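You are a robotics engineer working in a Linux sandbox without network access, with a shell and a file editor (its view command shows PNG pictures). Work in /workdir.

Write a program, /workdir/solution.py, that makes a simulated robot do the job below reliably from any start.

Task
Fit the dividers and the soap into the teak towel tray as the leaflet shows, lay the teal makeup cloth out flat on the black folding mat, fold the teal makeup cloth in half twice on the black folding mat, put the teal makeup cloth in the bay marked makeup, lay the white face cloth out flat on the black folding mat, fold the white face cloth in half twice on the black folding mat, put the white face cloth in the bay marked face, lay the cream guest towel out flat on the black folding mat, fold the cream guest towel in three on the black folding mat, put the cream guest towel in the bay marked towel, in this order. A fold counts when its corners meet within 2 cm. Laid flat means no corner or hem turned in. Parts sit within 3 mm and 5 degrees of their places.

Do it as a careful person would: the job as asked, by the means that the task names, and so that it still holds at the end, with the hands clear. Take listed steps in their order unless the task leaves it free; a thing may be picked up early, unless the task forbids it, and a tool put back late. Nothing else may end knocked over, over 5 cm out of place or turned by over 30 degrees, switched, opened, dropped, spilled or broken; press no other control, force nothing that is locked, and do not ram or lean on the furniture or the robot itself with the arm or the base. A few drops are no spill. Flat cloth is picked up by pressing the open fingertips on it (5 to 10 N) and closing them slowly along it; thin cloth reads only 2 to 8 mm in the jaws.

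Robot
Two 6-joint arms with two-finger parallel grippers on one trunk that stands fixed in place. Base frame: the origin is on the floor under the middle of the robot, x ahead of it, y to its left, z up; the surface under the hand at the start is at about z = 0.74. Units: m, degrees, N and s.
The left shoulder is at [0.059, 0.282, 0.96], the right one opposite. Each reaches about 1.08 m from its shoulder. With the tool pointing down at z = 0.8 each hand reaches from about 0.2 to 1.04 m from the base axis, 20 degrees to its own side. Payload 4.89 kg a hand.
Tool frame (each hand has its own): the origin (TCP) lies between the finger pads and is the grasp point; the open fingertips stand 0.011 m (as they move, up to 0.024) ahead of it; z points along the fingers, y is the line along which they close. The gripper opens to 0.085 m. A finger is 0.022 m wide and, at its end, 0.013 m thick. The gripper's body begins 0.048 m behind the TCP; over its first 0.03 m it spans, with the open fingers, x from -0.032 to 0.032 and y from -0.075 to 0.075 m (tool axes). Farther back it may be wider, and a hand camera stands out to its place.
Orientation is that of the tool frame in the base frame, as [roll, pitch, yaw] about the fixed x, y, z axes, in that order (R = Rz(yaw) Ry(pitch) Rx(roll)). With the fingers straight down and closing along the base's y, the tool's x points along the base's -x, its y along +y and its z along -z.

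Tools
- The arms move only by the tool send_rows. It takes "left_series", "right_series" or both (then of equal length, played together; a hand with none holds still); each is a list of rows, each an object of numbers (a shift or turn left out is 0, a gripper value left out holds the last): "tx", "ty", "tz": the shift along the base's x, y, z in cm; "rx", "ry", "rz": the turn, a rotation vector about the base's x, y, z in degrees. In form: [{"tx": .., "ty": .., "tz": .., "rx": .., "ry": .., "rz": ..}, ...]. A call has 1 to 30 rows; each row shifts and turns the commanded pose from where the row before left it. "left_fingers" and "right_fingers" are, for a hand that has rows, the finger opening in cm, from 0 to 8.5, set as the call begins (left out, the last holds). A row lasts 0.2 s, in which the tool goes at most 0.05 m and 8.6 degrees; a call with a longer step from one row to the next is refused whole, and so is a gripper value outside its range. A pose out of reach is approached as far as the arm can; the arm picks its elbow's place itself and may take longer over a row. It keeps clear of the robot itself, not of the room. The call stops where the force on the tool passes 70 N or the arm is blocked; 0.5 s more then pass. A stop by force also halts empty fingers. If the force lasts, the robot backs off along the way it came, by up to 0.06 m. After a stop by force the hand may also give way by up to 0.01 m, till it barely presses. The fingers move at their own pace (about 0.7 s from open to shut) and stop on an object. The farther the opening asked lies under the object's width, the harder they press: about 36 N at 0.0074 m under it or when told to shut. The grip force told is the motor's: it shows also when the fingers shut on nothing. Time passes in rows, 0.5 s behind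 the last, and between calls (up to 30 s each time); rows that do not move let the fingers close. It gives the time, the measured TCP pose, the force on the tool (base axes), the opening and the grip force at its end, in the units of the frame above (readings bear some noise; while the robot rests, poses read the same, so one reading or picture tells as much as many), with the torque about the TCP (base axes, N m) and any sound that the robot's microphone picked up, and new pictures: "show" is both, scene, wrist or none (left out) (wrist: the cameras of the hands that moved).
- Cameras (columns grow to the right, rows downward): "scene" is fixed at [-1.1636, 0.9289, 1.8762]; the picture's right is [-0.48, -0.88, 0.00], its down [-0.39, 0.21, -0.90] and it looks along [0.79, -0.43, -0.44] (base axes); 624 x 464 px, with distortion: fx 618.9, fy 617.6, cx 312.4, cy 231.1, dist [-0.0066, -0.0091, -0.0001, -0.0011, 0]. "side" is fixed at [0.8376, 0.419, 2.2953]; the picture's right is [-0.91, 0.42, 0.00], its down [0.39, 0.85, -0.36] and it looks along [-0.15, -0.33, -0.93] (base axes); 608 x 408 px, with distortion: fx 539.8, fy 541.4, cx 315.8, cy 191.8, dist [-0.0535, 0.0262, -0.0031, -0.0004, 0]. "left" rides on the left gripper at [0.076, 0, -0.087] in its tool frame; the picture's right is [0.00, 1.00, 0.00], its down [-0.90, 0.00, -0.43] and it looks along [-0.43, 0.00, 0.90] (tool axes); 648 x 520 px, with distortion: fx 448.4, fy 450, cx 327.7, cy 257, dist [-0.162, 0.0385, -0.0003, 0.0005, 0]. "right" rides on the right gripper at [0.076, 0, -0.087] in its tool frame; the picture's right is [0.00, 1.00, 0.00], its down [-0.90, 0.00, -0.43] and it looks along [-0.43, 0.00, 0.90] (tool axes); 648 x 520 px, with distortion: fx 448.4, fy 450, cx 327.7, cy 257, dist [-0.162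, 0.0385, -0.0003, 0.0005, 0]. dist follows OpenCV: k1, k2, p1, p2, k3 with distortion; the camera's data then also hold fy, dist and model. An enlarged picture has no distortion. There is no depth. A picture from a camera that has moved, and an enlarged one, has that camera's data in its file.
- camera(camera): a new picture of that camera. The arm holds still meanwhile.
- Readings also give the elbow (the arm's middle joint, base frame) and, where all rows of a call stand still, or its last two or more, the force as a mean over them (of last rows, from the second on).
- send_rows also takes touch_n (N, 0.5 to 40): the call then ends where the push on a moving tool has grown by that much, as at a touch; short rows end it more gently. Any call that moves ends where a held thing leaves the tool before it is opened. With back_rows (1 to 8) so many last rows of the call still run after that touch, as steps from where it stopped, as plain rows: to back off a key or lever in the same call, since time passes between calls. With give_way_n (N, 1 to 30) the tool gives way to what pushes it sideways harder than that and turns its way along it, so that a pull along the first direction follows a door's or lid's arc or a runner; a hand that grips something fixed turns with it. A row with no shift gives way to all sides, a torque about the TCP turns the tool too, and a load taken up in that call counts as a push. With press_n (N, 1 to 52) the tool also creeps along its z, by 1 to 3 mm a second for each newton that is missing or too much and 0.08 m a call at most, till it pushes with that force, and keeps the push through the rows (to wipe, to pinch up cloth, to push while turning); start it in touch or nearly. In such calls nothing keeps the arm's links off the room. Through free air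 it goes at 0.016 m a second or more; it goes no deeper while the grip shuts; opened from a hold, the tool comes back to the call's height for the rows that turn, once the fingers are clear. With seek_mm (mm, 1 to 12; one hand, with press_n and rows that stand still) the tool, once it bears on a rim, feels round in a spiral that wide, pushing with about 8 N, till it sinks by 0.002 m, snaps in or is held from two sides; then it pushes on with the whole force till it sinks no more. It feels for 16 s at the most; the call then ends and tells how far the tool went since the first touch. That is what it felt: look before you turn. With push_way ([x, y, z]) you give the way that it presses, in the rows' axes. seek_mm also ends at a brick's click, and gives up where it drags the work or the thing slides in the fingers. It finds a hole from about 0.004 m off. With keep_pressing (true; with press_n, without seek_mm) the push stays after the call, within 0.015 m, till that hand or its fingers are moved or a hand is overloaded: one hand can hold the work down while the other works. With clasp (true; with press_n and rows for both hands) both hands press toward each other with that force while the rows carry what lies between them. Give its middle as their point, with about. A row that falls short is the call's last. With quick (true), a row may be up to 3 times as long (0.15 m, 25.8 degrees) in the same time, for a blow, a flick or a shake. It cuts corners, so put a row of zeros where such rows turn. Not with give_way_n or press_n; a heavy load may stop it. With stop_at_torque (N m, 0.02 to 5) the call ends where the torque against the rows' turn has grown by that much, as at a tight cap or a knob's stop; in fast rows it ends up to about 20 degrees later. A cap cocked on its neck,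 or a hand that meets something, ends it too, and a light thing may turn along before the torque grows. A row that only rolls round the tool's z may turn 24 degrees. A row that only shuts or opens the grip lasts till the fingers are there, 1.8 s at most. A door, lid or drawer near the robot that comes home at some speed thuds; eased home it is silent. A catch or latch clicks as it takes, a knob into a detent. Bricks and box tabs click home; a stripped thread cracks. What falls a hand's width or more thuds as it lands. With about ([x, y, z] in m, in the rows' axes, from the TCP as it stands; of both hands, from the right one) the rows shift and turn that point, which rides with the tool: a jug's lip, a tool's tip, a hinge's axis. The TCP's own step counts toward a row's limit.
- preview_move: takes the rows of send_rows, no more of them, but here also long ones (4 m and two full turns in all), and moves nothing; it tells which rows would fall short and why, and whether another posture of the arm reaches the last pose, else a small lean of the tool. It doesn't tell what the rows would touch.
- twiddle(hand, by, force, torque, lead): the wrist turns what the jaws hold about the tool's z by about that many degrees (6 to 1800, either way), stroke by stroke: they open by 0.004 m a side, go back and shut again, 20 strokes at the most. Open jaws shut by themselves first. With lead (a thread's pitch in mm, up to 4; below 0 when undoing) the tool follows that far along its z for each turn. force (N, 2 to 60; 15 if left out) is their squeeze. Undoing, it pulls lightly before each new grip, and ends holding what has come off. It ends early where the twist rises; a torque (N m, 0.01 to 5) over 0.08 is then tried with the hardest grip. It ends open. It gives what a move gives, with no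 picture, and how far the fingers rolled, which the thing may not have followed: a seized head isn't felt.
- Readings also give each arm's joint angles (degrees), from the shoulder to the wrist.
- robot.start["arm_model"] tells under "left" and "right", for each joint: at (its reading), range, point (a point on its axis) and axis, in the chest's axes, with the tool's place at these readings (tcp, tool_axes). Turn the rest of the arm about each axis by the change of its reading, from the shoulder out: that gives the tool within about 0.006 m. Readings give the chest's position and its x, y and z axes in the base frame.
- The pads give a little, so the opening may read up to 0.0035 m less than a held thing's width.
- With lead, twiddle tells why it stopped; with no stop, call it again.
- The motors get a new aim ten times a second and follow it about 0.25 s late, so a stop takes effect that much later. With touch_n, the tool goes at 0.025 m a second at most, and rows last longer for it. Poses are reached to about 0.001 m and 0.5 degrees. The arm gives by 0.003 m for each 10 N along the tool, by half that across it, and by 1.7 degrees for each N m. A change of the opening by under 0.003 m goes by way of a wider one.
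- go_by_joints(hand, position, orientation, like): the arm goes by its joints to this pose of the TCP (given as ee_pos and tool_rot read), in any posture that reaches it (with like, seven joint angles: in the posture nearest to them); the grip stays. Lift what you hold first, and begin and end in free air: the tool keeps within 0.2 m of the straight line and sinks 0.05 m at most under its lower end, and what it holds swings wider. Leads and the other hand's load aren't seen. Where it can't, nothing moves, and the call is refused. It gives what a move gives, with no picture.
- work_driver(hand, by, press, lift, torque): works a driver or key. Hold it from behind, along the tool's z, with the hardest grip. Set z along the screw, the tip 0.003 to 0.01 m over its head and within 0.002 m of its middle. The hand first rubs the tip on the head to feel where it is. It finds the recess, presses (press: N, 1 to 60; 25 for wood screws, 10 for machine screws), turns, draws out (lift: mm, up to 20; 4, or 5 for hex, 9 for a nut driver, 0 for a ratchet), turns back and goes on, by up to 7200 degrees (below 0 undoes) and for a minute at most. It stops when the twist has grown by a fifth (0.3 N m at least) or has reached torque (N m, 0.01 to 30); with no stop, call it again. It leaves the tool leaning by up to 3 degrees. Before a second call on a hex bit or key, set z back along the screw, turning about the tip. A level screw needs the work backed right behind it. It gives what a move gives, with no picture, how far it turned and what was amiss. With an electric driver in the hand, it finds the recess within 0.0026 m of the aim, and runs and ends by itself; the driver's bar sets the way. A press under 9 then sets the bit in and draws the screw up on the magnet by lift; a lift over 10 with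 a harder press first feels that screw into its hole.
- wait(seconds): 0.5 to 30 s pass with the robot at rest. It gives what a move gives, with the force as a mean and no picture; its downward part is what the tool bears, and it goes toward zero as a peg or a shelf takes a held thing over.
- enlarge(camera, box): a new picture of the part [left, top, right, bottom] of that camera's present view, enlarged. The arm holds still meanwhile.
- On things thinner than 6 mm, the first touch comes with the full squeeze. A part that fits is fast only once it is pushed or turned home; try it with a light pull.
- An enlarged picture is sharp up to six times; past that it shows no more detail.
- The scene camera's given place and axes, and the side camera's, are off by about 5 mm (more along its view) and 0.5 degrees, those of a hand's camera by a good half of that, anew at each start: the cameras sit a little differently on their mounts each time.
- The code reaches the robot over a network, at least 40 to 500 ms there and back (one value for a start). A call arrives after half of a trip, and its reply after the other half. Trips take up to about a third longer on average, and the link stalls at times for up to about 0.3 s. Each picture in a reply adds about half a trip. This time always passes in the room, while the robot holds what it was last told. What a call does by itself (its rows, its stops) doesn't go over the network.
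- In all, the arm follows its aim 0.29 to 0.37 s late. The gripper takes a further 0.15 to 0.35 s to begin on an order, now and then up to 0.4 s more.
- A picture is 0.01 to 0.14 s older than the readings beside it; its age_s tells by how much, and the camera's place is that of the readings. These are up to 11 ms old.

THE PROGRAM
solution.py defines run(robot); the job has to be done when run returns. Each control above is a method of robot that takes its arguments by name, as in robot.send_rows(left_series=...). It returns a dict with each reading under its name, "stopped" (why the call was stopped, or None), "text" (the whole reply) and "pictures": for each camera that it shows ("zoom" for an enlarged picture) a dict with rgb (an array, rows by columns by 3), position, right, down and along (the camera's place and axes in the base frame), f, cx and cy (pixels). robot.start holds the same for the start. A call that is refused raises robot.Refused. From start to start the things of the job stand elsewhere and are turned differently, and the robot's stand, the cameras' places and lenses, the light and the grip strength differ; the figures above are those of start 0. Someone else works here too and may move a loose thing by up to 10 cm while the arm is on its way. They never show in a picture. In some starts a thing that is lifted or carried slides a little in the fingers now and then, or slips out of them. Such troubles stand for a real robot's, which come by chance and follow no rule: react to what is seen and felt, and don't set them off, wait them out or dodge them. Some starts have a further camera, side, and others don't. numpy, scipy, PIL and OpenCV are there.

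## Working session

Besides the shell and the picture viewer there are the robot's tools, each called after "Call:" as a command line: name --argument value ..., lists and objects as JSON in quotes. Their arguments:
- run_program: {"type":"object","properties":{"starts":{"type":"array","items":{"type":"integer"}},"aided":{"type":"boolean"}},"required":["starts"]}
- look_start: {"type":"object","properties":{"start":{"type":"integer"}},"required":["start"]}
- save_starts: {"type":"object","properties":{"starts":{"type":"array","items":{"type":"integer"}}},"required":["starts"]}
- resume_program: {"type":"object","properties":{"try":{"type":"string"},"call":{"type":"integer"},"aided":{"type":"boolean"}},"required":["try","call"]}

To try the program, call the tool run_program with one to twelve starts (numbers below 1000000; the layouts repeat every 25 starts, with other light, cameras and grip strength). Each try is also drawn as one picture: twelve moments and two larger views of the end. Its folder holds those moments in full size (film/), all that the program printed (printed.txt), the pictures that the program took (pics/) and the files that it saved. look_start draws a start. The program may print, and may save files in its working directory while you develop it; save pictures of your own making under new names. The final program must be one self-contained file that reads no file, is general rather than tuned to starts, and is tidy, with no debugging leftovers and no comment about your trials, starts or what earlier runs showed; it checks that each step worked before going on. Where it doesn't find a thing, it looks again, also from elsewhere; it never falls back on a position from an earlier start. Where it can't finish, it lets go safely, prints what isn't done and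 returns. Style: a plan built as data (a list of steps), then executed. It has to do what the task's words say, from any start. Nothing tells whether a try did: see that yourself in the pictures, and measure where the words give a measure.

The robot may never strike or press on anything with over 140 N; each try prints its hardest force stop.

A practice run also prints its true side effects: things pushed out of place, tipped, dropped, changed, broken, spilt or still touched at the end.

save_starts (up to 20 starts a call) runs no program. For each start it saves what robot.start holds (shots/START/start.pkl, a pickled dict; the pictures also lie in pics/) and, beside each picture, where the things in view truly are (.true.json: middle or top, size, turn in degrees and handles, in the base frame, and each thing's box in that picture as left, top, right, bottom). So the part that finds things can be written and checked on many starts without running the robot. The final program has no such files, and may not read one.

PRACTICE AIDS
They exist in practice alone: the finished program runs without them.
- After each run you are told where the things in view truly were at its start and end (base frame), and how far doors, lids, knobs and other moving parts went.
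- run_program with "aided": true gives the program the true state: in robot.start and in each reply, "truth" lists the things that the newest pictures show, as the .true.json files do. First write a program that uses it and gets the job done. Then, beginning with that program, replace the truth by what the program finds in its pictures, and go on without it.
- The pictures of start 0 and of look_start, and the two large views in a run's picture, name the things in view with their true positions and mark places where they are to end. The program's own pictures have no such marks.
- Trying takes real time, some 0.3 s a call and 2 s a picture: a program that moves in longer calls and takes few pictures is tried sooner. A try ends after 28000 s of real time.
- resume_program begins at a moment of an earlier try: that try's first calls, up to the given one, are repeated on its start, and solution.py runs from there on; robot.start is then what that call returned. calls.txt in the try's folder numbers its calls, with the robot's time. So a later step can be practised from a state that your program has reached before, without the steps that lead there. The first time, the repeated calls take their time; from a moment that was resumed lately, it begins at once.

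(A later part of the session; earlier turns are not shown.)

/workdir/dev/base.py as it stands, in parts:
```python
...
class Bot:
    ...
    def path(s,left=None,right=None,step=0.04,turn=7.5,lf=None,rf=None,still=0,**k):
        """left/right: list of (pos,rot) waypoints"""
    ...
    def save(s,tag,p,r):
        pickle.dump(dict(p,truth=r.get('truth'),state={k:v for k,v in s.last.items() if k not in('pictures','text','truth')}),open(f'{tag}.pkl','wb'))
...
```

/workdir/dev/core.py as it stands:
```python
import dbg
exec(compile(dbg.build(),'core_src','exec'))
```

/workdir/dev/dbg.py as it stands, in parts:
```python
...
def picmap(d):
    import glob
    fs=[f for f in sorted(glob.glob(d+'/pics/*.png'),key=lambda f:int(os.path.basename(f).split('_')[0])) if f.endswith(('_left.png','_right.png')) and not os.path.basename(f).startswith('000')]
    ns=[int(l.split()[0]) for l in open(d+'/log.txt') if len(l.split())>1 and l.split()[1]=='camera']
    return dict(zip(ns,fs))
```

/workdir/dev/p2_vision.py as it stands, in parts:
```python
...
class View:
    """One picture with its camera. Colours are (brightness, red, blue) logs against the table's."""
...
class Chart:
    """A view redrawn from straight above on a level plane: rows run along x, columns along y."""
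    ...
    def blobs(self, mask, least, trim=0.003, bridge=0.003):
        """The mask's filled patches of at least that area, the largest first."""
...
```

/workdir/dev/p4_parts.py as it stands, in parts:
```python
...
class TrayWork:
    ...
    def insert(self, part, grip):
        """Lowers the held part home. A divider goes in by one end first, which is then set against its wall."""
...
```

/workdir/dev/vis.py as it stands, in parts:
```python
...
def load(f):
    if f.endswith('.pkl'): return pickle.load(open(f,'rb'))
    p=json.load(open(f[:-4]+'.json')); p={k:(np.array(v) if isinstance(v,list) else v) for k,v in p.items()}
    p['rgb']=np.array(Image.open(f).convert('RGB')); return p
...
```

```bash
cd /workdir; cat > tools/near.py <<'E'
import sys,glob,os,re,numpy as np,cv2
sys.path.insert(0,'/workdir/dev')
import core,dbg
from PIL import Image, ImageDraw
# near.py RUN MIN start... : contrast-stretched charts of nearly flat states
pre,mn=sys.argv[1],float(sys.argv[2]); items=[]
for s in sys.argv[3:]:
    d=f'/workdir/runs/{pre}_start{s}'; n=0; fw=None; pm=dbg.picmap(d); rel=''
    for l in open(d+'/log.txt'):
        w=l.split()
        if not w: continue
        if w[0].isdigit(): n=int(w[0])
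        elif l.startswith('# CLOTH'): cur=w[2]
        elif l.startswith('# spread'):
            fw=float(re.search(r"\} \[ *([-\d.]+)",l).group(1)); m=re.search(r"'tag': '?([\w.]+)",l); rel=(m.group(1) if m else '?')+('^' if fw<0 else 'v')
        elif l.startswith('# STATE') and float(w[3])>mn:
            items.append((pm[n],f's{s} c{n} {rel} {w[3]}',cur))
C=int(os.environ.get('C',5)); S=int(os.environ.get('S',400)); items=items[:int(os.environ.get('N',20))]
W=Image.new('RGB',(S*C,S*((len(items)+C-1)//C)))
for i,(f,t,cur) in enumerate(items):
    p=dbg.load(f); v=core.View(p); d=p['along']; mid=(p['position']+d*(0.745-p['position'][2])/d[2])[:2]
    c=core.Chart(v,mid,(0.24,0.3),0.745); cl={'teal':core.TEAL,'white':core.WHITE,'cream':core.CREAM}[cur]
    b=c.blobs(cl.colour(c),0.005)[0]; h=0.14 if cur!='cream' else 0.18
    c=core.Chart(v,b.middle,(h,h),0.745,2*h/S); g=np.exp(c.light-np.median(c.light[S//3:-S//3,S//3:-S//3]))
    m=Image.fromarray(np.clip((g-1)*330+170,0,255).astype(np.uint8)).convert('RGB').resize((S,S)); ImageDraw.Draw(m).text((S//3,S//2),t,fill=(255,0,255)); W.paste(m,((i%C)*S,(i//C)*S))
W.save('/workdir/v/a.png'); print(W.size,len(items))
E
python tools/near.py 020 0.93 0 7 11
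```

```text
(2000, 1600) 20
```

View /workdir/v/a.png

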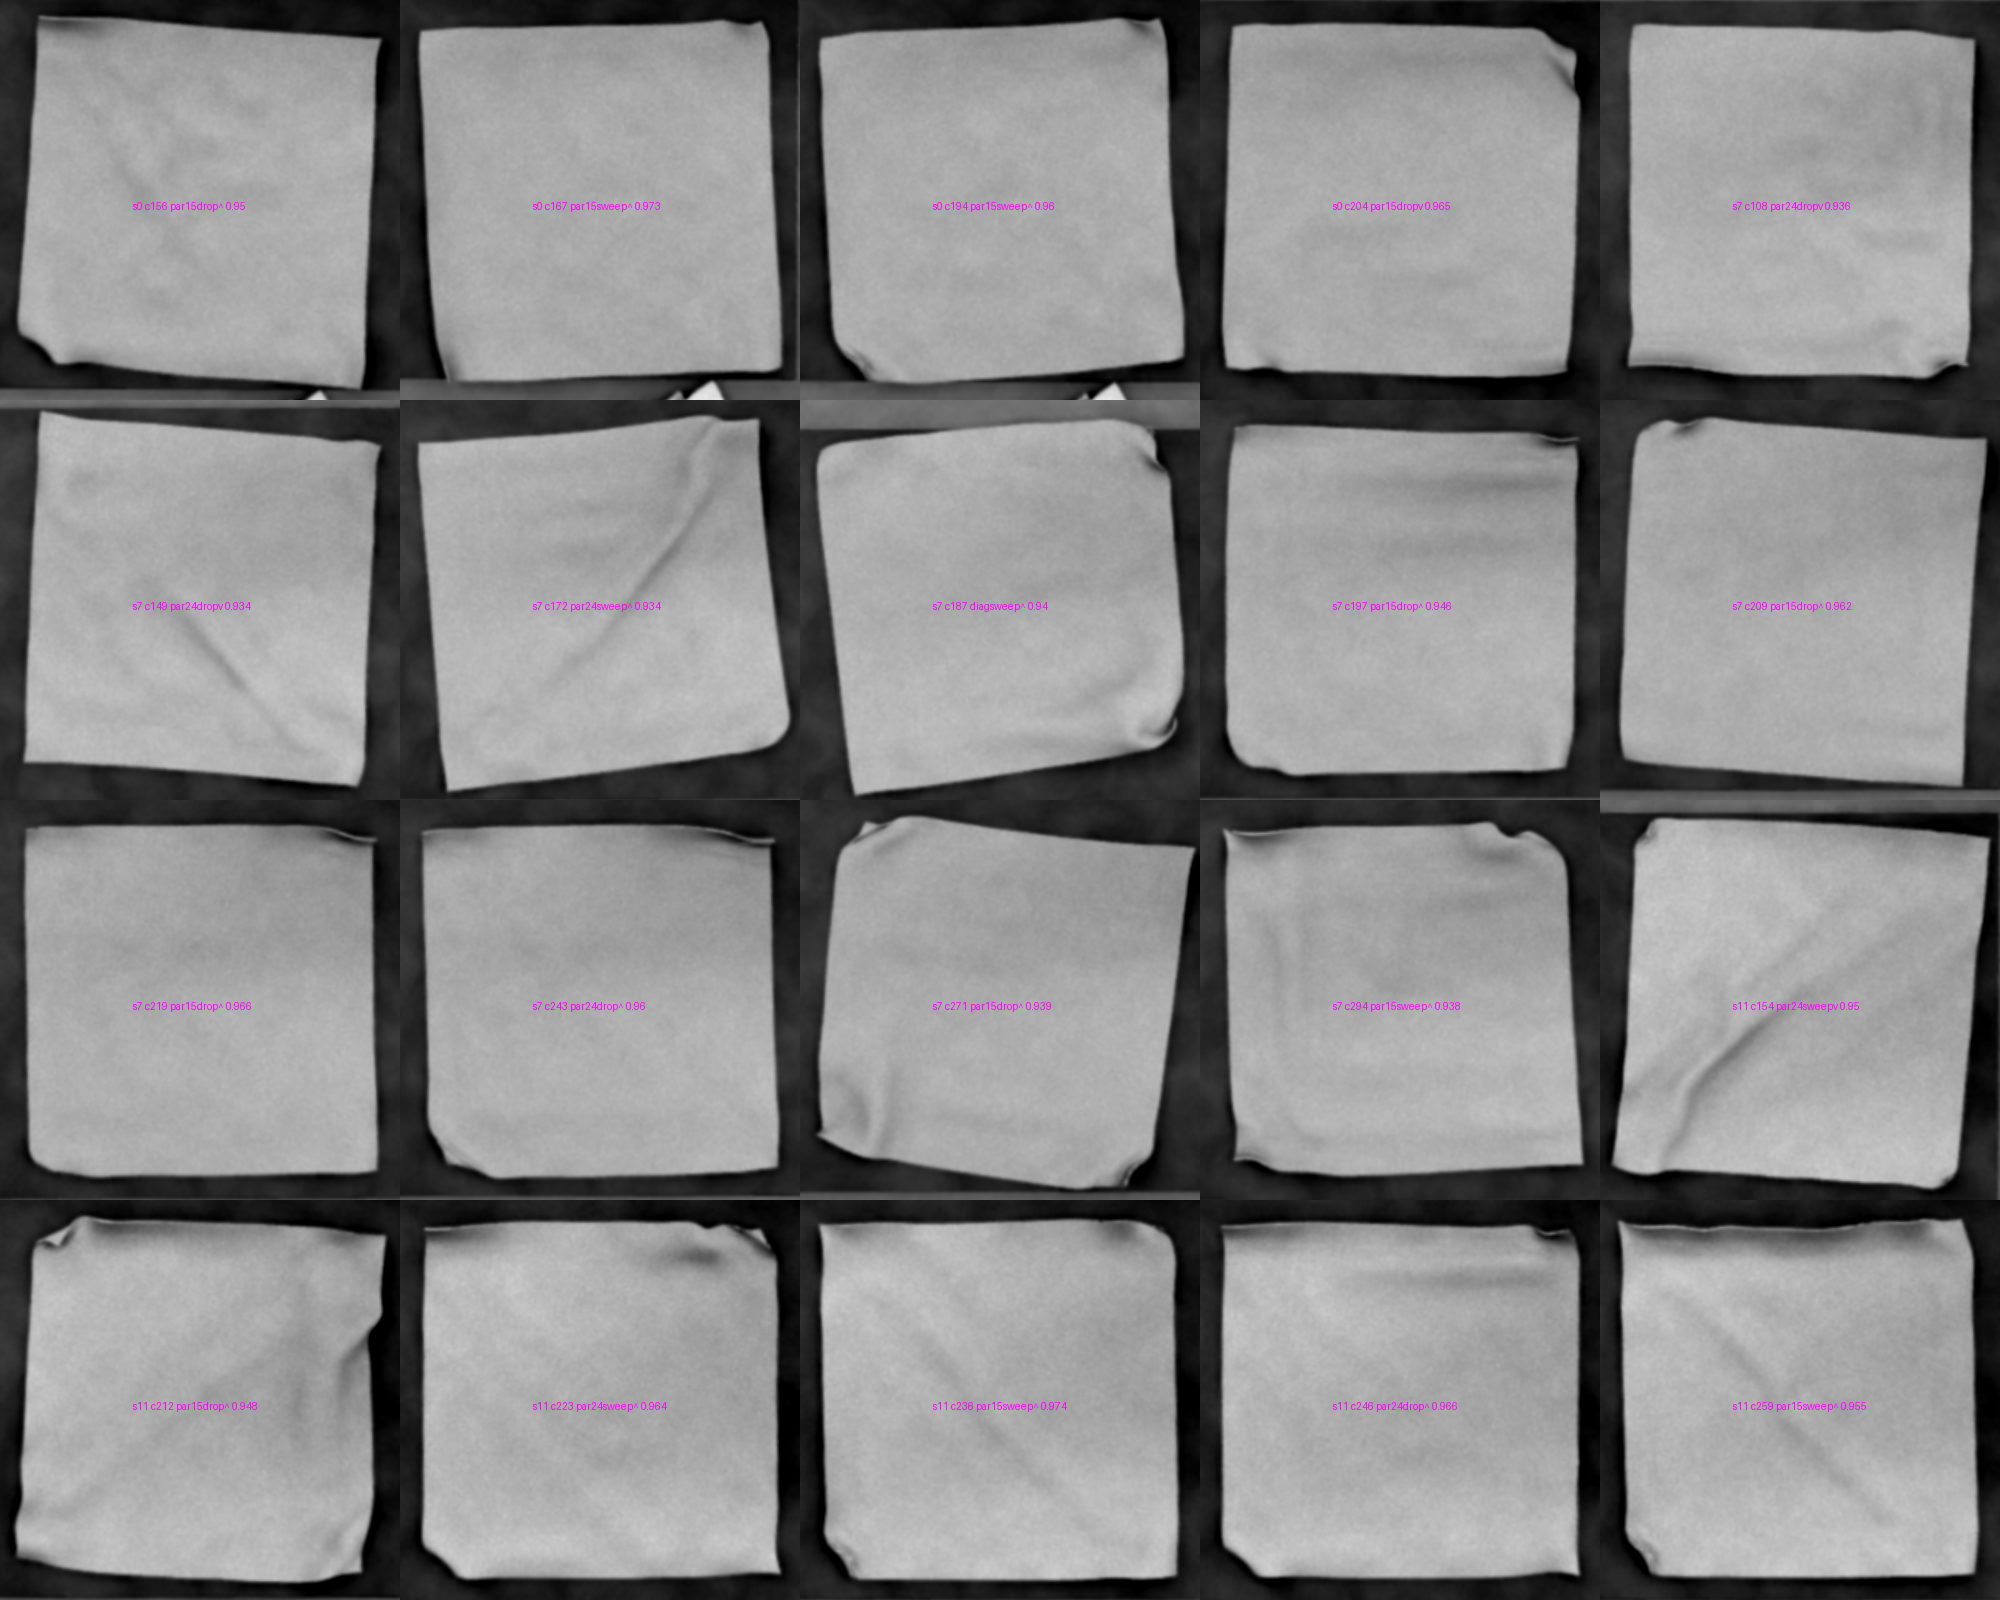

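```bash
cd /workdir; cat > tools/near2.py <<'E'
import sys,glob,os,re,numpy as np,cv2
from PIL import Image, ImageDraw
pre,mn=sys.argv[1],float(sys.argv[2]); items=[]
for s in sys.argv[3:]:
    d=f'/workdir/runs/{pre}_start{s}'; n=0; rel=''
    for l in open(d+'/log.txt'):
        w=l.split()
        if not w: continue
        if w[0].isdigit(): n=int(w[0])
        elif l.startswith('# CLOTH'): cur=w[2]
        elif l.startswith('# spread'):
            fw=float(re.search(r"\} \[ *([-\d.]+)",l).group(1)); m=re.search(r"'%s': '?([\w.]+)"%os.environ.get('KEY','rel'),l); rel=(m.group(1) if m else '?')+('^' if fw<0 else 'v')
        elif l.startswith('# STATE') and float(w[3])>mn:
            items.append((sorted(glob.glob(d+f'/d*_c{n}_*.jpg'))[-1],f's{s} c{n} {cur} {w[2][0]} {rel} {w[3]}'))
C=8; S=250; items=items[:64]
W=Image.new('RGB',(S*C,S*((len(items)+C-1)//C)))
for i,(f,t) in enumerate(items):
    im=np.array(Image.open(f).convert('RGB')); red=(im[...,0].astype(int)-im[...,1]>70); ys,xs=np.nonzero(red); cy,cx=(ys.min()+ys.max())//2,(xs.min()+xs.max())//2
    h=max(np.ptp(ys),np.ptp(xs))//2+12; g=im.astype(float); mid=np.median(g[cy-40:cy+40,cx-40:cx+40].reshape(-1,3),0); g=np.clip((g/mid-1)*330+170,0,255)
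    m=Image.fromarray(g.astype(np.uint8)).crop((cx-h,cy-h,cx+h,cy+h)).resize((S,S),Image.LANCZOS); ImageDraw.Draw(m).text((30,S//2),t,fill=(160,0,160)); W.paste(m,((i%C)*S,(i//C)*S))
W.save('/workdir/v/a.png'); print(W.size,len(items))
E
python tools/near2.py 017 0.935 0 1 2 3 4 6 7 9 11 14 15 19; grep -h -E '^# pinched 0.034' runs/020_start{0,7,11}/log.txt | cut -c1-120 | head -30
```

```text
(2000, 1500) 48
# pinched 0.034 [('left', 0.0021, 36.0, 13), ('right', 0.0026, 36.1, 13)]
# pinched 0.034 [('left', 0.0, 29.7, 2), ('right', 0.0026, 35.3, 4)]
# pinched 0.034 [('left', 0.0075, 36.5, 2), ('right', 0.0026, 36.1, 2)]
# pinched 0.034 [('left', 0.002, 35.9, 1), ('right', 0.0018, 35.2, 2)]
# pinched 0.034 [('left', 0.0026, 36.1, 2), ('right', 0.0021, 35.4, 2)]
# pinched 0.034 [('left', 0.0023, 35.2, 2), ('right', 0.0023, 35.9, 2)]
# pinched 0.034 [('left', 0.0025, 35.8, 2), ('right', 0.0025, 35.9, 2)]
# pinched 0.034 [('left', 0.0024, 36.2, 2), ('right', 0.0019, 35.4, 2)]
# pinched 0.034 [('left', 0.0094, 36.0, 1), ('right', 0.0018, 36.2, 1)]
# pinched 0.034 [('left', 0.0024, 35.7, 2), ('right', 0.0024, 36.0, 2)]
# pinched 0.034 [('left', 0.0025, 35.9, 2), ('right', 0.0084, 35.4, 2)]
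# pinched 0.034 [('left', 0.0024, 39.8, 2), ('right', 0.0025, 39.8, 2)]
# pinched 0.034 [('left', 0.0018, 39.4, 2), ('right', 0.0015, 39.7, 2)]
# pinched 0.034 [('left', 0.0021, 39.3, 1), ('right', 0.0022, 39.8, 2)]
# pinched 0.034 [('left', 0.0021, 39.7, 2), ('right', 0.0023, 40.3, 2)]
# pinched 0.034 [('left', 0.0016, 39.9, 2), ('right', 0.0023, 39.3, 2)]
# pinched 0.034 [('left', 0.0024, 40.0, 1), ('right', 0.0024, 39.8, 1)]
# pinched 0.034 [('left', 0.0022, 39.8, 2), ('right', 0.0021, 39.8, 2)]
# pinched 0.034 [('left', 0.0025, 39.7, 2), ('right', 0.0023, 39.7, 2)]
# pinched 0.034 [('left', 0.0018, 40.1, 2), ('right', 0.0028, 39.8, 3)]
# pinched 0.034 [('left', 0.0023, 40.2, 2), ('right', 0.0024, 39.8, 2)]
# pinched 0.034 [('left', 0.0023, 39.9, 2), ('right', 0.0024, 39.7, 1)]
# pinched 0.034 [('left', 0.0025, 29.0, 1), ('right', 0.0004, 28.7, 2)]
# pinched 0.034 [('left', 0.0, 23.5, 2), ('right', 0.002, 28.7, 2)]
# pinched 0.034 [('left', 0.002, 28.5, 2), ('right', 0.0029, 28.6, 2)]
# pinched 0.034 [('left', 0.0022, 28.7, 2), ('right', 0.0024, 28.8, 2)]
# pinched 0.034 [('left', 0.0024, 29.3, 2), ('right', 0.002, 28.3, 2)]
# pinched 0.034 [('left', 0.0023, 28.9, 2), ('right', 0.0024, 28.4, 2)]
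# pinched 0.034 [('left', 0.0025, 28.7, 2), ('right', 0.0025, 29.0, 2)]
# pinched 0.034 [('left', 0.0022, 28.7, 2), ('right', 0.0023, 29.2, 2)]
```

View /workdir/v/a.png

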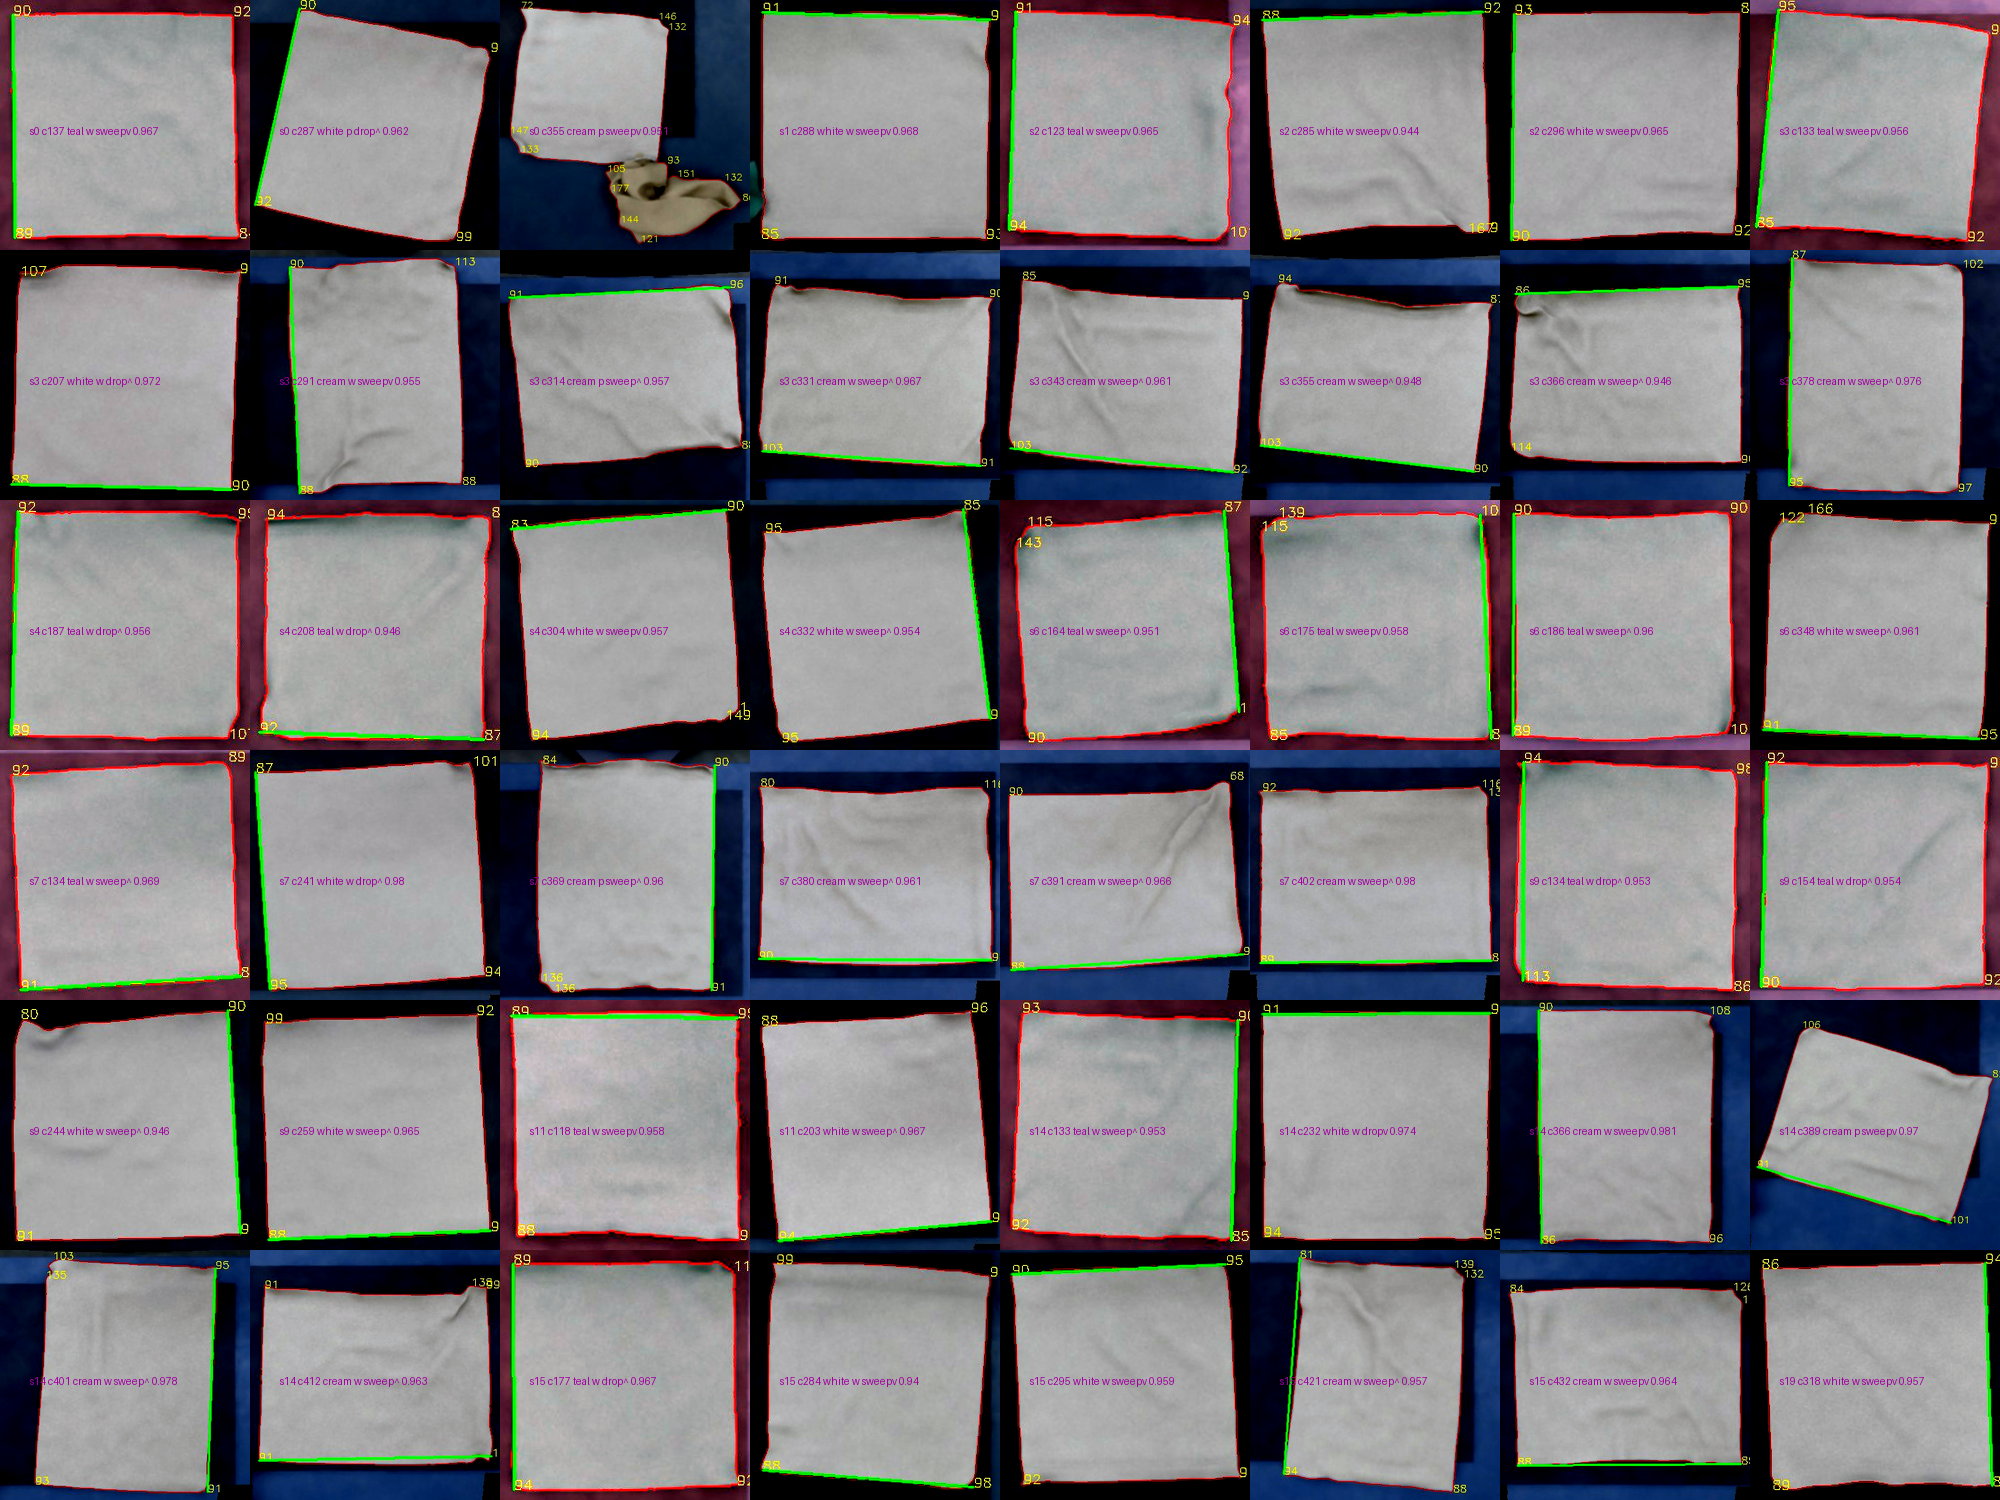

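```bash
cd /workdir; cat dev/p4_parts.py; grep -n "def brush_out" -A12 dev/old_p5c.txt
```

```text
# ---------------------------------------------------------------- the tray and its parts

TRAY_HALF = np.array([0.187, 0.163])
TRAY_FLOOR, TRAY_RIM = 0.746, 0.792
GREEN_ON_WHITE = (-1, 0, 0)


class Part:
    """A part's size, and its place and turn in the tray as the leaflet shows them."""

    def __init__(self, name, size, seat, turn):
        self.name, self.seat, self.turn = name, seat, turn
        self.length, self.width, self.height = size
        self.place = None

    def last_seen(self, tray):
        return tray.at(*self.usual) if self.place is None else self.place

    def free_holds(self, box):
        return self.holds


class Divider(Part):
    depth, play, push, usual = 0.021, 0.012, 12, (0.26, 0.03)

    def __init__(self, name, length, seat, turn, ribbed):
        super().__init__(name, (length, 0.006, 0.046), seat, turn)
        self.ribbed = ribbed
        self.holds = [(along, twist, 0.006) for along in ((-0.023, 0.023, -0.06, 0.06) if ribbed else (0, -0.02, 0.02))
                      for twist in (0, 180)]

    def spot(self, view, around, tray):
        chart = Chart(view, around, (0.2, 0.32), TABLE + 0.026, 0.002)
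        outside = ~chart.box(tray.middle, TRAY_HALF + 0.01, tray.yaw)
        score, middle, yaw = best_place(chart, ringed(is_wood(chart), (self.length / 2, 0.003), 0.012),
                                        np.arange(0, 180, 0.7 / self.length), outside)
        return score, Box(middle, yaw, (self.length / 2, self.width / 2), TABLE + 0.003, TABLE + 0.003 + self.height)

    def close_look(self, box):
        return box.middle, 0.2 + 0.4 * self.length, wrap(box.yaw + 90, 180)

    def measure(self, box, view):
        stands = [Box(box.middle, box.yaw, box.half, z, z + self.height) for z in (TABLE, TABLE + 0.0045)]
        box = min((b.fit([view], WOOD_ON_BLUE, (0.014, 0.006, 0.004, 0.004)) for b in stands),
                  key=lambda b: np.minimum(np.abs(b.gaps), 2).mean())
        if self.ribbed:
            woodness = []
            for side in (1, -1):
                z = box.foot if side * (view.place[:2] - box.middle) @ way(box.yaw + 90) > 0.003 else box.top - 0.004
                ribs = [[[*box.at(along, side * 0.0065), z] for along in (-0.006, -0.005, 0.005, 0.006)]]
                woodness.append((view.sample(np.array(ribs))[0] @ (0, 1, -1)).mean())
            note("ribs", woodness)
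            box.yaw += 180 * (woodness[1] > woodness[0])
        return box


class Soap(Part):
    depth, play, push, usual, ribbed = 0.023, 0.013, 6, (0.2, 0.3), False
    holds = [(0, 90, 0.072), (0, -90, 0.072), (0, 0, 0.046), (0, 180, 0.046)]

    def spot(self, view, around, tray, half=(0.24, 0.32), z=TABLE):
        chart = Chart(view, around, half, z + self.height, 0.0015)
        green = ndimage.binary_closing((chart.red < 0) & (chart.blue < -0.14), iterations=2)
        score, middle, yaw = best_place(chart, [(green, (0.036, 0.008), 0), (is_pale(chart), (0.034, 0.02), (1, 0.012))],
                                        range(0, 180, 5))
        return score, Box(middle, yaw, (0.036, 0.0098), z + self.height, z + self.height)

    def close_look(self, box):
        return box.middle, 0.26, 0

    def measure(self, box, view):
        score, box = self.spot(view, box.middle, None, (0.15, 0.15), box.top - self.height)
        box.fit([view], GREEN_ON_WHITE, (0.003, 0.002))
        box.support *= score > 0.75
        return box


LONG = Divider("long divider", 0.357, (0, -0.006), 0, True)
SHORT = Divider("short divider", 0.157, (0, 0.076), 90, False)
SOAP = Soap("soap", (0.072, 0.046, 0.03), (-0.150, -0.096), 90)


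class Grip:
    """How a hand holds a part: turned how far against it, how far off its middle and leaning how far along the pads."""

    def __init__(self, part, hand, along, twist, width, lean):
        self.part, self.hand, self.along, self.twist, self.width, self.lean = part, hand, along, twist, width, lean
        self.depth = part.depth

    def pose(self, middle, top, yaw, tilt=0.0, askew=0.0):
        """The hand's pose for a place of the part's top; tilt lifts its front end, askew leans across the pads."""
        tool = wrap(yaw + self.twist)
        z = top - self.depth + self.along * np.radians(tilt)
        xy = middle + (self.along + self.depth * np.radians(tilt)) * way(tool)
        return pose(xy, z, tool, (self.lean + tilt) * way(tool) + askew * way(tool + 90))

    def correct(self, meant, reached):
        miss = reached - meant
        self.along += miss[:2] @ way(meant[3])
        self.lean += miss[4:] @ way(meant[3])
        self.depth -= miss[2]

    def reaches(self, *place, **lean):
        q = self.pose(*place, **lean)
        return in_reach(self.hand, q, 0.811) and in_reach(self.hand, shifted(q, z=0.025), 0.813)


class TrayWork:
    """Fits the dividers and the soap into the tray."""

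    def __init__(self, arms, eyes):
        self.arms, self.eyes = arms, eyes
        self.tray = None

    def find_tray(self):
        target = self.eyes.mat + (0.04, -0.38) if self.tray is None else self.tray.middle
        for distance in (0.54, 0.6, 0.54, 0.6):
            view = self.eyes.view("right", target - (0.015, 0), distance, 0, TRAY_RIM)
            chart = Chart(view, target, (0.34, 0.36), TRAY_RIM, 0.003)
            wood = is_wood(chart)
            rim = [(wood, TRAY_HALF, TRAY_HALF - 0.009), (~wood, TRAY_HALF + 0.012, TRAY_HALF + 0.002)]
            score, middle, yaw = best_place(chart, rim, range(-21, 22, 2))
            tray = Box(middle, yaw, TRAY_HALF, TABLE, TRAY_RIM).fit([view], WOOD_ON_BLUE)
            note("tray", score, tray.middle, tray.yaw, tray.support)
            if score > 0.68 and tray.support > 0.55 and np.linalg.norm(tray.middle - target) < 0.03:
                self.tray = tray
                return
            target = middle
        raise Trouble("the tray is not in sight")

    def find(self, part):
        """Searches the table for the part, then measures it from close by."""
        areas = [self.tray.at(0.26, 0.03), self.eyes.mat + (0.2, -0.08), self.eyes.mat, self.tray.at(0.2, -0.25)]
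        for around in sorted(areas, key=lambda a: np.linalg.norm(a - part.last_seen(self.tray))):
            hand = "right" if around[1] < 0.1 else "left"
            score, box = part.spot(self.eyes.view(hand, around, 0.52), around, self.tray)
            note("spot", part.name, score, box.middle, box.yaw)
            if score > 0.8:
                box = part.measure(box, self.eyes.view(hand, *part.close_look(box), box.top))
                note("found", part.name, box.middle, box.yaw, box.top, box.support)
                if box.support > 0.4:
                    return box
        raise Trouble(f"the {part.name} is not in sight")

    def goal(self, part, grip):
        """The part's middle, top and turn when it is home; a part without ribs may go in either way round."""
        turns = [self.tray.yaw + part.turn + half for half in ((0,) if part.ribbed else (0, 180))]
        yaw = min(turns, key=lambda turn: abs(wrap(turn + grip.twist + 10 * SIDE[grip.hand])))
        return self.tray.at(*part.seat), TRAY_FLOOR + part.height, yaw

    def choose_grip(self, part, box):
        """The plainest grip in reach, how far askew it must begin, and whether it also serves in the tray."""
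        options = [(2.5 * abs(askew) + 0.4 * abs(lean) + 80 * abs(hold[0]) + 40 * (hold[2] < part.holds[0][2])
                    + abs(wrap(box.yaw + hold[1] - 15)) / 30 + 3 * (hand == "left"), Grip(part, hand, *hold, lean), askew)
                   for hand in HANDS for hold in part.free_holds(box) for lean in range(-20, 21, 4)
                   for askew in range(-12, 13, 2)]
        best = None
        for cost, grip, askew in sorted(options, key=lambda option: option[0]):
            if best and cost > best[0] + 12:
                break
            if grip.reaches(box.middle, box.top, box.yaw, askew=askew):
                middle, top, yaw = self.goal(part, grip)
                if grip.width == part.holds[0][2] and grip.reaches(middle, top + 0.05, yaw):
                    return grip, askew, True
                best = best or (cost, grip, askew)
        if not best:
            raise Trouble(f"the {part.name} is out of reach")
        return best[1], best[2], False

    def pick_up(self, part, box, grip, askew):
        arms, hand = self.arms, grip.hand
        q = grip.pose(box.middle, box.top, box.yaw, askew=askew)
        parked = self.eyes.parked(OTHER[hand], box.middle, self.tray.at(*part.seat))
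        arms.travel({hand: leaned(hand, shifted(q, z=0.09)), OTHER[hand]: parked}, fingers={hand: WIDE})
        now = part.measure(box, self.eyes.take(hand))
        note("hover", now.middle, now.yaw, now.support)
        if now.support < 0.3 or np.linalg.norm(now.middle - box.middle) > 0.006:
            raise Trouble(f"the {part.name} has moved")
        axis = rotation_of(q).apply([0, 0, 1])
        arms.go({hand: shifted(q, -0.03 * axis[:2], -0.03 * axis[2])}, fingers={hand: min(WIDE, grip.width + part.play)}, rest=2)
        if arms.go({hand: q}, speed=0.03, touch_n=5):
            raise Trouble(f"the fingers met something beside the {part.name}")
        arms.stay([hand], fingers={hand: 0})
        self.check_hold(part, grip)
        note("grasped", 1000 * (arms.measured(hand) - q)[:3], (arms.measured(hand) - q)[3:])
        grip.correct(q, arms.measured(hand))
        arms.go({hand: shifted(arms.measured(hand), z=0.025)}, speed=0.04)

    def check_hold(self, part, grip):
        if not -0.0045 < self.arms.width(grip.hand) - grip.width < 0.003:
            raise Trouble(f"the {part.name} is not between the fingers")

    def carry(self, part, grip, middle, yaw):
        """Takes the held part to just above a place, high enough to pass over the tray and the rack."""
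        hand = grip.hand
        end = grip.pose(middle, TRAY_RIM + 0.018 + part.height, yaw)
        start = self.arms.aim[hand].copy()
        start[2] = end[2]
        self.arms.go({hand: [leaned(hand, start, length=0.811), leaned(hand, (start + end) / 2, length=0.811), end]}, speed=0.16)
        self.check_hold(part, grip)

    def let_go(self, grip):
        arms, hand = self.arms, grip.hand
        arms.stay([hand], fingers={hand: min(WIDE, grip.width + grip.part.play * 0.7)})
        arms.go({hand: shifted(arms.aim[hand], z=0.035)}, speed=0.08)

    def set_down(self, part, grip):
        """Stands the held part on the mat, from where it can be taken afresh."""
        yaw = min((90, -90), key=lambda turn: abs(wrap(turn + grip.twist + 10 * SIDE[grip.hand])))
        self.carry(part, grip, self.eyes.mat, yaw)
        q = grip.pose(self.eyes.mat, MAT + part.height, yaw)
        self.arms.go({grip.hand: shifted(q, z=0.02)})
        self.arms.go({grip.hand: shifted(q, z=-0.012)}, speed=0.03, touch_n=6)
        self.let_go(grip)
        part.place = self.eyes.mat

    def insert(self, part, grip):
        """Lowers the held part home. A divider goes in by one end first, which is then set against its wall."""
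        arms, hand = self.arms, grip.hand
        middle, top, yaw = self.goal(part, grip)
        home = grip.pose(middle, top, yaw)
        if isinstance(part, Divider):
            end = np.sign(way(home[3]) @ way(self.tray.yaw + 135))
            tilt = -end * np.degrees(0.018 / part.length)
            nudge = 0.0025 * end * way(home[3])
            entered = grip.pose(middle - part.height * np.radians(tilt) * way(home[3]), TRAY_RIM + part.height, yaw, tilt)
            arms.settle(hand, shifted(entered, -nudge, 0.014))
            if arms.go({hand: shifted(entered, -nudge)}, speed=0.025, touch_n=6):
                raise Trouble(f"the {part.name}'s end missed its slot")
            note("entered", 1000 * (arms.measured(hand) - arms.aim[hand])[:3], (arms.measured(hand) - arms.aim[hand])[3:])
            path = [shifted(entered, nudge), shifted(entered, nudge * 1.01), shifted(home, nudge, 0.032),
                    shifted(home, 0.7 * nudge, -0.01)]
        else:
            arms.go({hand: shifted(home, z=0.028)}, speed=0.1)
            arms.settle(hand, shifted(home, z=0.026))
            path = shifted(home, z=-0.008)
        arms.go({hand: path}, speed=0.025, touch_n=part.push)
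        short = arms.aim[hand][2] - home[2]
        note("inserted", part.name, 1000 * (arms.aim[hand] - home)[:3], (arms.aim[hand] - home)[3:])
        if short > 0.01:
            raise Trouble(f"the {part.name} did not go down")

    def press_home(self, part, hand):
        """Presses the part down with shut fingers and tells by their height whether it is seated."""
        arms = self.arms
        q = pose(self.tray.at(*part.seat), TRAY_FLOOR + part.height, arms.aim[hand][3], arms.aim[hand][4:] * 0)
        arms.go({hand: shifted(q, z=0.012)}, speed=0.06, fingers={hand: 0}, rest=3)
        arms.go({hand: shifted(q, z=-0.006)}, speed=0.025, touch_n=10)
        proud = arms.aim[hand][2] - q[2]
        note("pressed", part.name, proud, arms.force(hand))
        arms.go({hand: shifted(q, z=0.05)})
        return abs(proud) < 0.003

    def soap_in_pocket(self):
        """The soap as it lies in its pocket, seen in one picture with the tray's corner, and its miss."""
        view = self.eyes.view("right", self.tray.at(*SOAP.seat) + (0.01, 0), 0.27, 0, TRAY_RIM)
        self.tray.fit([view], WOOD_ON_BLUE)
        seat, top = self.tray.at(*SOAP.seat), TRAY_FLOOR + SOAP.height
        box = SOAP.measure(Box(seat, 0, (0, 0), top, top), view)
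        note("pocket", 1000 * (box.middle - seat), wrap(box.yaw - self.tray.yaw - SOAP.turn, 180), box.support, self.tray.support)
        return box

    def fit(self, part):
        self.find_tray()
        for _ in range(3):
            box = self.find(part)
            grip, askew, direct = self.choose_grip(part, box)
            note("grip", grip.hand, grip.along, grip.twist, grip.lean, askew, direct)
            self.pick_up(part, box, grip, askew)
            if direct:
                break
            self.set_down(part, grip)
        else:
            raise Trouble(f"no grip on the {part.name} will serve in the tray")
        try:
            middle, _, yaw = self.goal(part, grip)
            self.carry(part, grip, middle, yaw)
            self.insert(part, grip)
        except Trouble:
            self.check_hold(part, grip)
            self.set_down(part, grip)
            raise
        self.let_go(grip)
        if isinstance(part, Divider) and not self.press_home(part, grip.hand):
            raise Trouble(f"the {part.name} is not seated")
        if part is SOAP:
            self.soap_in_pocket()
210:    def brush_out(self, forward, height):
211-        """Lets go of a hem and strokes it forward with the rear fingertips, so that it unrolls."""
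212-        arms = self.arms
213-        low = {h: np.r_[q[:2], MAT + height + edge_drop(q), q[3:]] for h, q in arms.aim.items()}
214-        arms.stay(HANDS, fingers={h: 0.05 for h in HANDS})
215-        snap("open")
216-        arms.go({h: [low[h], leaned(h, shifted(low[h], 0.065 * forward))] for h in HANDS}, speed=0.06)
217-        self.rise(HANDS)
218-
219-    def slip_out(self, forward, opening=0.02):
220-        """Lets go of a crease and draws the fingers off it."""
221-        arms = self.arms
222-        arms.stay(HANDS, fingers={h: opening for h in HANDS})
```

```bash
cd /workdir; for s in 0 1 6; do echo == $s; sed '/^# CLOTH/,$d' runs/020_start$s/log.txt | grep -E '^#' | grep -v settle | cut -c1-200; done
```

```text
== 0
# mat 0.9668897390365601 [ 0.592 -0.073] 0.0
# mat 0.972797691822052 [ 0.59  -0.068] 0.0
# calibrated [ 0.596 -0.07 ] -0.18090516509359333 0.9104744852282901 0.14293789593681083 [array([ 2.221,  2.836, -2.2  ,  3.033, -0.752,  1.137]), array([ 0.111,  4.637, -2.546, -1.168,  2.203,  1.385
# tray 0.9028209447860718 [ 0.637 -0.449] -0.19069854477095088 1.0
# spot long divider 0.9648148417472839 [ 0.908 -0.444] 90.19607843137254
# ribs [np.float64(0.7300686538219452), np.float64(0.07975453929975629)]
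# found long divider [ 0.905 -0.445] 90.38871099258418 0.7905 0.9029850746268657
# grip right -0.023 0 0 0 True
# ribs [np.float64(1.3667604327201843), np.float64(0.13757511135190725)]
# hover [ 0.904 -0.445] 90.31903414325113 0.8958333333333334
# grasped [ 0.539  1.481 -1.5  ] [-0.289  0.1    0.1  ]
# entered [-0.514  0.364 -0.582] [0.293 0.011 0.115]
# inserted long divider [-1.719 -0.344  4.202] [-0.209  0.701  0.095]
# pressed long divider -0.006000000000000005 [-0.2 -0.4  9.6]
# TROUBLE fit the long divider is not seated
# tray 0.8896774649620056 [ 0.634 -0.448] -0.3486717587276319 1.0
# spot long divider 0.706657886505127 [ 1.028 -0.336] 88.23529411764706
# spot long divider 0.6361317038536072 [ 0.833 -0.608] 176.47058823529412
# spot long divider 0.6095829606056213 [ 0.816 -0.272] 92.15686274509804
# spot long divider 0.5554198622703552 [ 0.474 -0.196] 80.3921568627451
# TROUBLE fit the long divider is not in sight
# tray 0.9072586894035339 [ 0.635 -0.449] -0.34624236347976295 1.0
# spot short divider 0.917503833770752 [ 0.87  -0.421] 89.171974522293
# found short divider [ 0.872 -0.423] 90.03337035637598 0.786 0.8235294117647058
# grip right 0 0 0 0 True
# hover [ 0.869 -0.423] 90.00895170017981 1.0
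# grasped [ 1.132 -0.333  0.8  ] [-0.034 -0.2   -0.1  ]
# entered [-0.355  0.06  -0.484] [-0.059 -0.105  0.17 ]
# inserted short divider [ 0.55  2.85 -4.4 ] [ 0.146  0.1   -0.1  ]
# pressed short divider -9.952479972963335e-05 [-0.4 -0.4  1. ]
# tray 0.8921114206314087 [ 0.635 -0.447] -0.3714061035931351 1.0
# spot soap 0.9765034317970276 [ 0.827 -0.149] 160.0
# found soap [ 0.83  -0.149] 159.33210322143125 0.77 0.7631578947368421
# grip right 0 -90 0 0 True
# hover [ 0.828 -0.148] 159.43026173039482 0.7631578947368421
# grasped [ 1.331 -1.182  1.4  ] [-0.032 -0.071 -0.187]
# inserted soap [-0.239 -0.439 -0.1  ] [0.271 0.    0.099]
# pocket [-2.398  2.463] -0.0003341469072211112 0.7631578947368421 1.0
== 1
# mat 0.8888022303581238 [0.646 0.278] 0.0
# mat 0.9647481441497803 [0.647 0.283] 0.0
# calibrated [0.645 0.279] -0.009934627500528499 0.8498233215547704 0.26957563642490356 [array([-2.676, -2.465, -0.293,  0.028, -0.817, -1.305]), array([ 0.202,  1.352, -2.85 , -6.349, -4.811, -1.574]
# tray 0.8787896037101746 [ 0.688 -0.102] -0.095190677718773 0.9956896551724138
# spot long divider 0.9454483389854431 [ 0.954 -0.032] 96.07843137254902
# ribs [np.float64(0.5489134434610605), np.float64(0.0065822742180898786)]
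# found long divider [ 0.953 -0.033] 95.68057628000828 0.786 0.6716417910447762
# grip right -0.06 0 12 -6 True
# ribs [np.float64(1.610123559832573), np.float64(0.13636760227382183)]
# hover [ 0.952 -0.025] 95.69774575143191 0.5982905982905983
# TROUBLE fit the long divider has moved
# tray 0.8844277262687683 [ 0.689 -0.101] -0.2100508081525522 0.978448275862069
# spot long divider 0.9449462294578552 [ 0.953 -0.032] 96.07843137254902
# ribs [np.float64(0.5229588765650988), np.float64(0.00020392355509102345)]
# found long divider [ 0.953 -0.034] 95.65436756611837 0.786 0.7164179104477612
# grip right -0.06 0 12 -6 True
# ribs [np.float64(1.5449668616056442), np.float64(0.11586541030555964)]
# hover [ 0.953 -0.025] 95.73996699359229 0.5811965811965812
# TROUBLE fit the long divider has moved
# tray 0.8874303102493286 [ 0.687 -0.101] -0.10964359760415911 0.9956896551724138
# spot short divider 0.925112783908844 [ 0.963 -0.134] 93.63057324840764
# found short divider [ 0.964 -0.138] 95.94957588618844 0.786 0.8235294117647058
# grip right 0 0 16 -4 True
# hover [ 0.963 -0.138] 95.6329276706721 0.4915254237288136
# grasped [-0.234 -1.602  0.669] [-0.033  0.121 -0.177]
# entered [-0.602 -0.262  1.931] [ 0.036 -0.301  0.958]
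# inserted short divider [ 0.065  1.665 14.838] [-0.132  0.329 -0.013]
# TROUBLE fit the short divider did not go down
# tray 0.8826221227645874 [ 0.687 -0.101] -0.17123365977538998 1.0
# spot short divider 0.9807471036911011 [0.649 0.295] 89.171974522293
# found short divider [0.649 0.286] 89.70345584388411 0.786 0.5
# grip right 0 0 4 0 True
# hover [0.651 0.289] 89.65758534174087 0.5
# grasped [0.467 2.659 1.168] [0.093 0.094 0.3  ]
# TROUBLE fit the short divider's end missed its slot
# tray 0.890847384929657 [ 0.688 -0.103] -0.08711126271754444 1.0
# spot soap 0.9732581973075867 [0.875 0.24 ] 10.0
# found soap [0.877 0.239] 8.176802293835914 0.77 0.8947368421052632
# grip left 0 90 0 0 True
# hover [0.878 0.241] 8.901502501931533 0.7894736842105263
# grasped [-2.157 -0.287  1.1  ] [ 0.323  0.015 -0.099]
# inserted soap [-0.257 -0.109 -0.2  ] [ 0.187  0.1   -0.   ]
# pocket [ 1.556 -1.998] 0.21687459526246755 0.7894736842105263 1.0
== 6
# mat 0.9422847032546997 [0.646 0.026] 0.0
# mat 0.9532129168510437 [0.644 0.028] 0.0
# calibrated [0.645 0.03 ] 0.08087142785702693 0.9793536804308797 0.1423943295192771 [array([ 2.245, -4.034,  1.4  ,  3.876, -0.414, -1.138]), array([-3.012, -0.516, -2.647, -1.191,  3.302,  2.425])]
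# tray 0.8742402195930481 [ 0.687 -0.35 ] 0.11393512238823701 0.9956896551724138
# spot long divider 0.962155818939209 [ 0.949 -0.377] 86.27450980392156
# ribs [np.float64(0.9017604887485504), np.float64(0.013308116351254284)]
# found long divider [ 0.949 -0.376] 86.04145302300425 0.786 0.8208955223880597
# grip right -0.023 0 0 0 True
# ribs [np.float64(1.519535019993782), np.float64(0.10285412520170212)]
# hover [ 0.947 -0.376] 85.92020288227066 0.826530612244898
# grasped [ 0.057 -0.087  0.301] [ 0.059  0.279 -0.32 ]
# entered [ 0.854 -0.579  0.388] [ 0.379  0.013 -0.283]
# inserted long divider [-2.012  0.181 -0.101] [-0.214  0.3    0.101]
# pressed long divider -9.996344591900463e-05 [-0.4 -0.5  1.1]
# tray 0.888882577419281 [ 0.683 -0.349] -0.006231653879689833 1.0
# spot short divider 0.9094542860984802 [ 0.911 -0.351] 84.71337579617834
# found short divider [ 0.915 -0.351] 86.28628426180659 0.786 0.8235294117647058
# grip right 0 0 0 0 True
# hover [ 0.914 -0.351] 86.38424778556289 0.9558823529411765
# grasped [ 0.655  0.518 -0.5  ] [ 0.314 -0.012 -0.2  ]
# entered [ 0.509 -0.29  -0.872] [-0.188  0.078  0.069]
# inserted short divider [ 0.594  1.72  -4.   ] [-0.094 -0.2    0.2  ]
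# pressed short divider 3.28986061615133e-07 [-0.1 -0.7  1.3]
# tray 0.8746293783187866 [ 0.683 -0.348] 0.045109998393541226 1.0
# spot soap 0.9679036736488342 [ 0.876 -0.074] 80.0
# found soap [ 0.877 -0.074] 80.70261937747264 0.77 0.7894736842105263
# grip right 0 -90 0 0 True
# hover [ 0.878 -0.072] 80.43189251980252 0.7631578947368421
# grasped [ 0.571 -0.296 -0.2  ] [-0.203 -0.115 -0.082]
# TROUBLE fit the soap is not between the fingers
# tray 0.8880552649497986 [ 0.683 -0.348] 0.041618790423489135 1.0
# spot soap 0.9666296243667603 [ 0.864 -0.086] 85.0
# found soap [ 0.866 -0.085] 83.32789381931651 0.77 0.7631578947368421
# grip right 0 -90 0 0 True
# hover [ 0.867 -0.084] 84.07380721818136 0.7631578947368421
# grasped [-0.055 -0.653 -0.1  ] [-0.328 -0.099  0.012]
# TROUBLE fit stopped in row 4 (right hand): the held thing left the tool; the commanded pose is now the measured one
```

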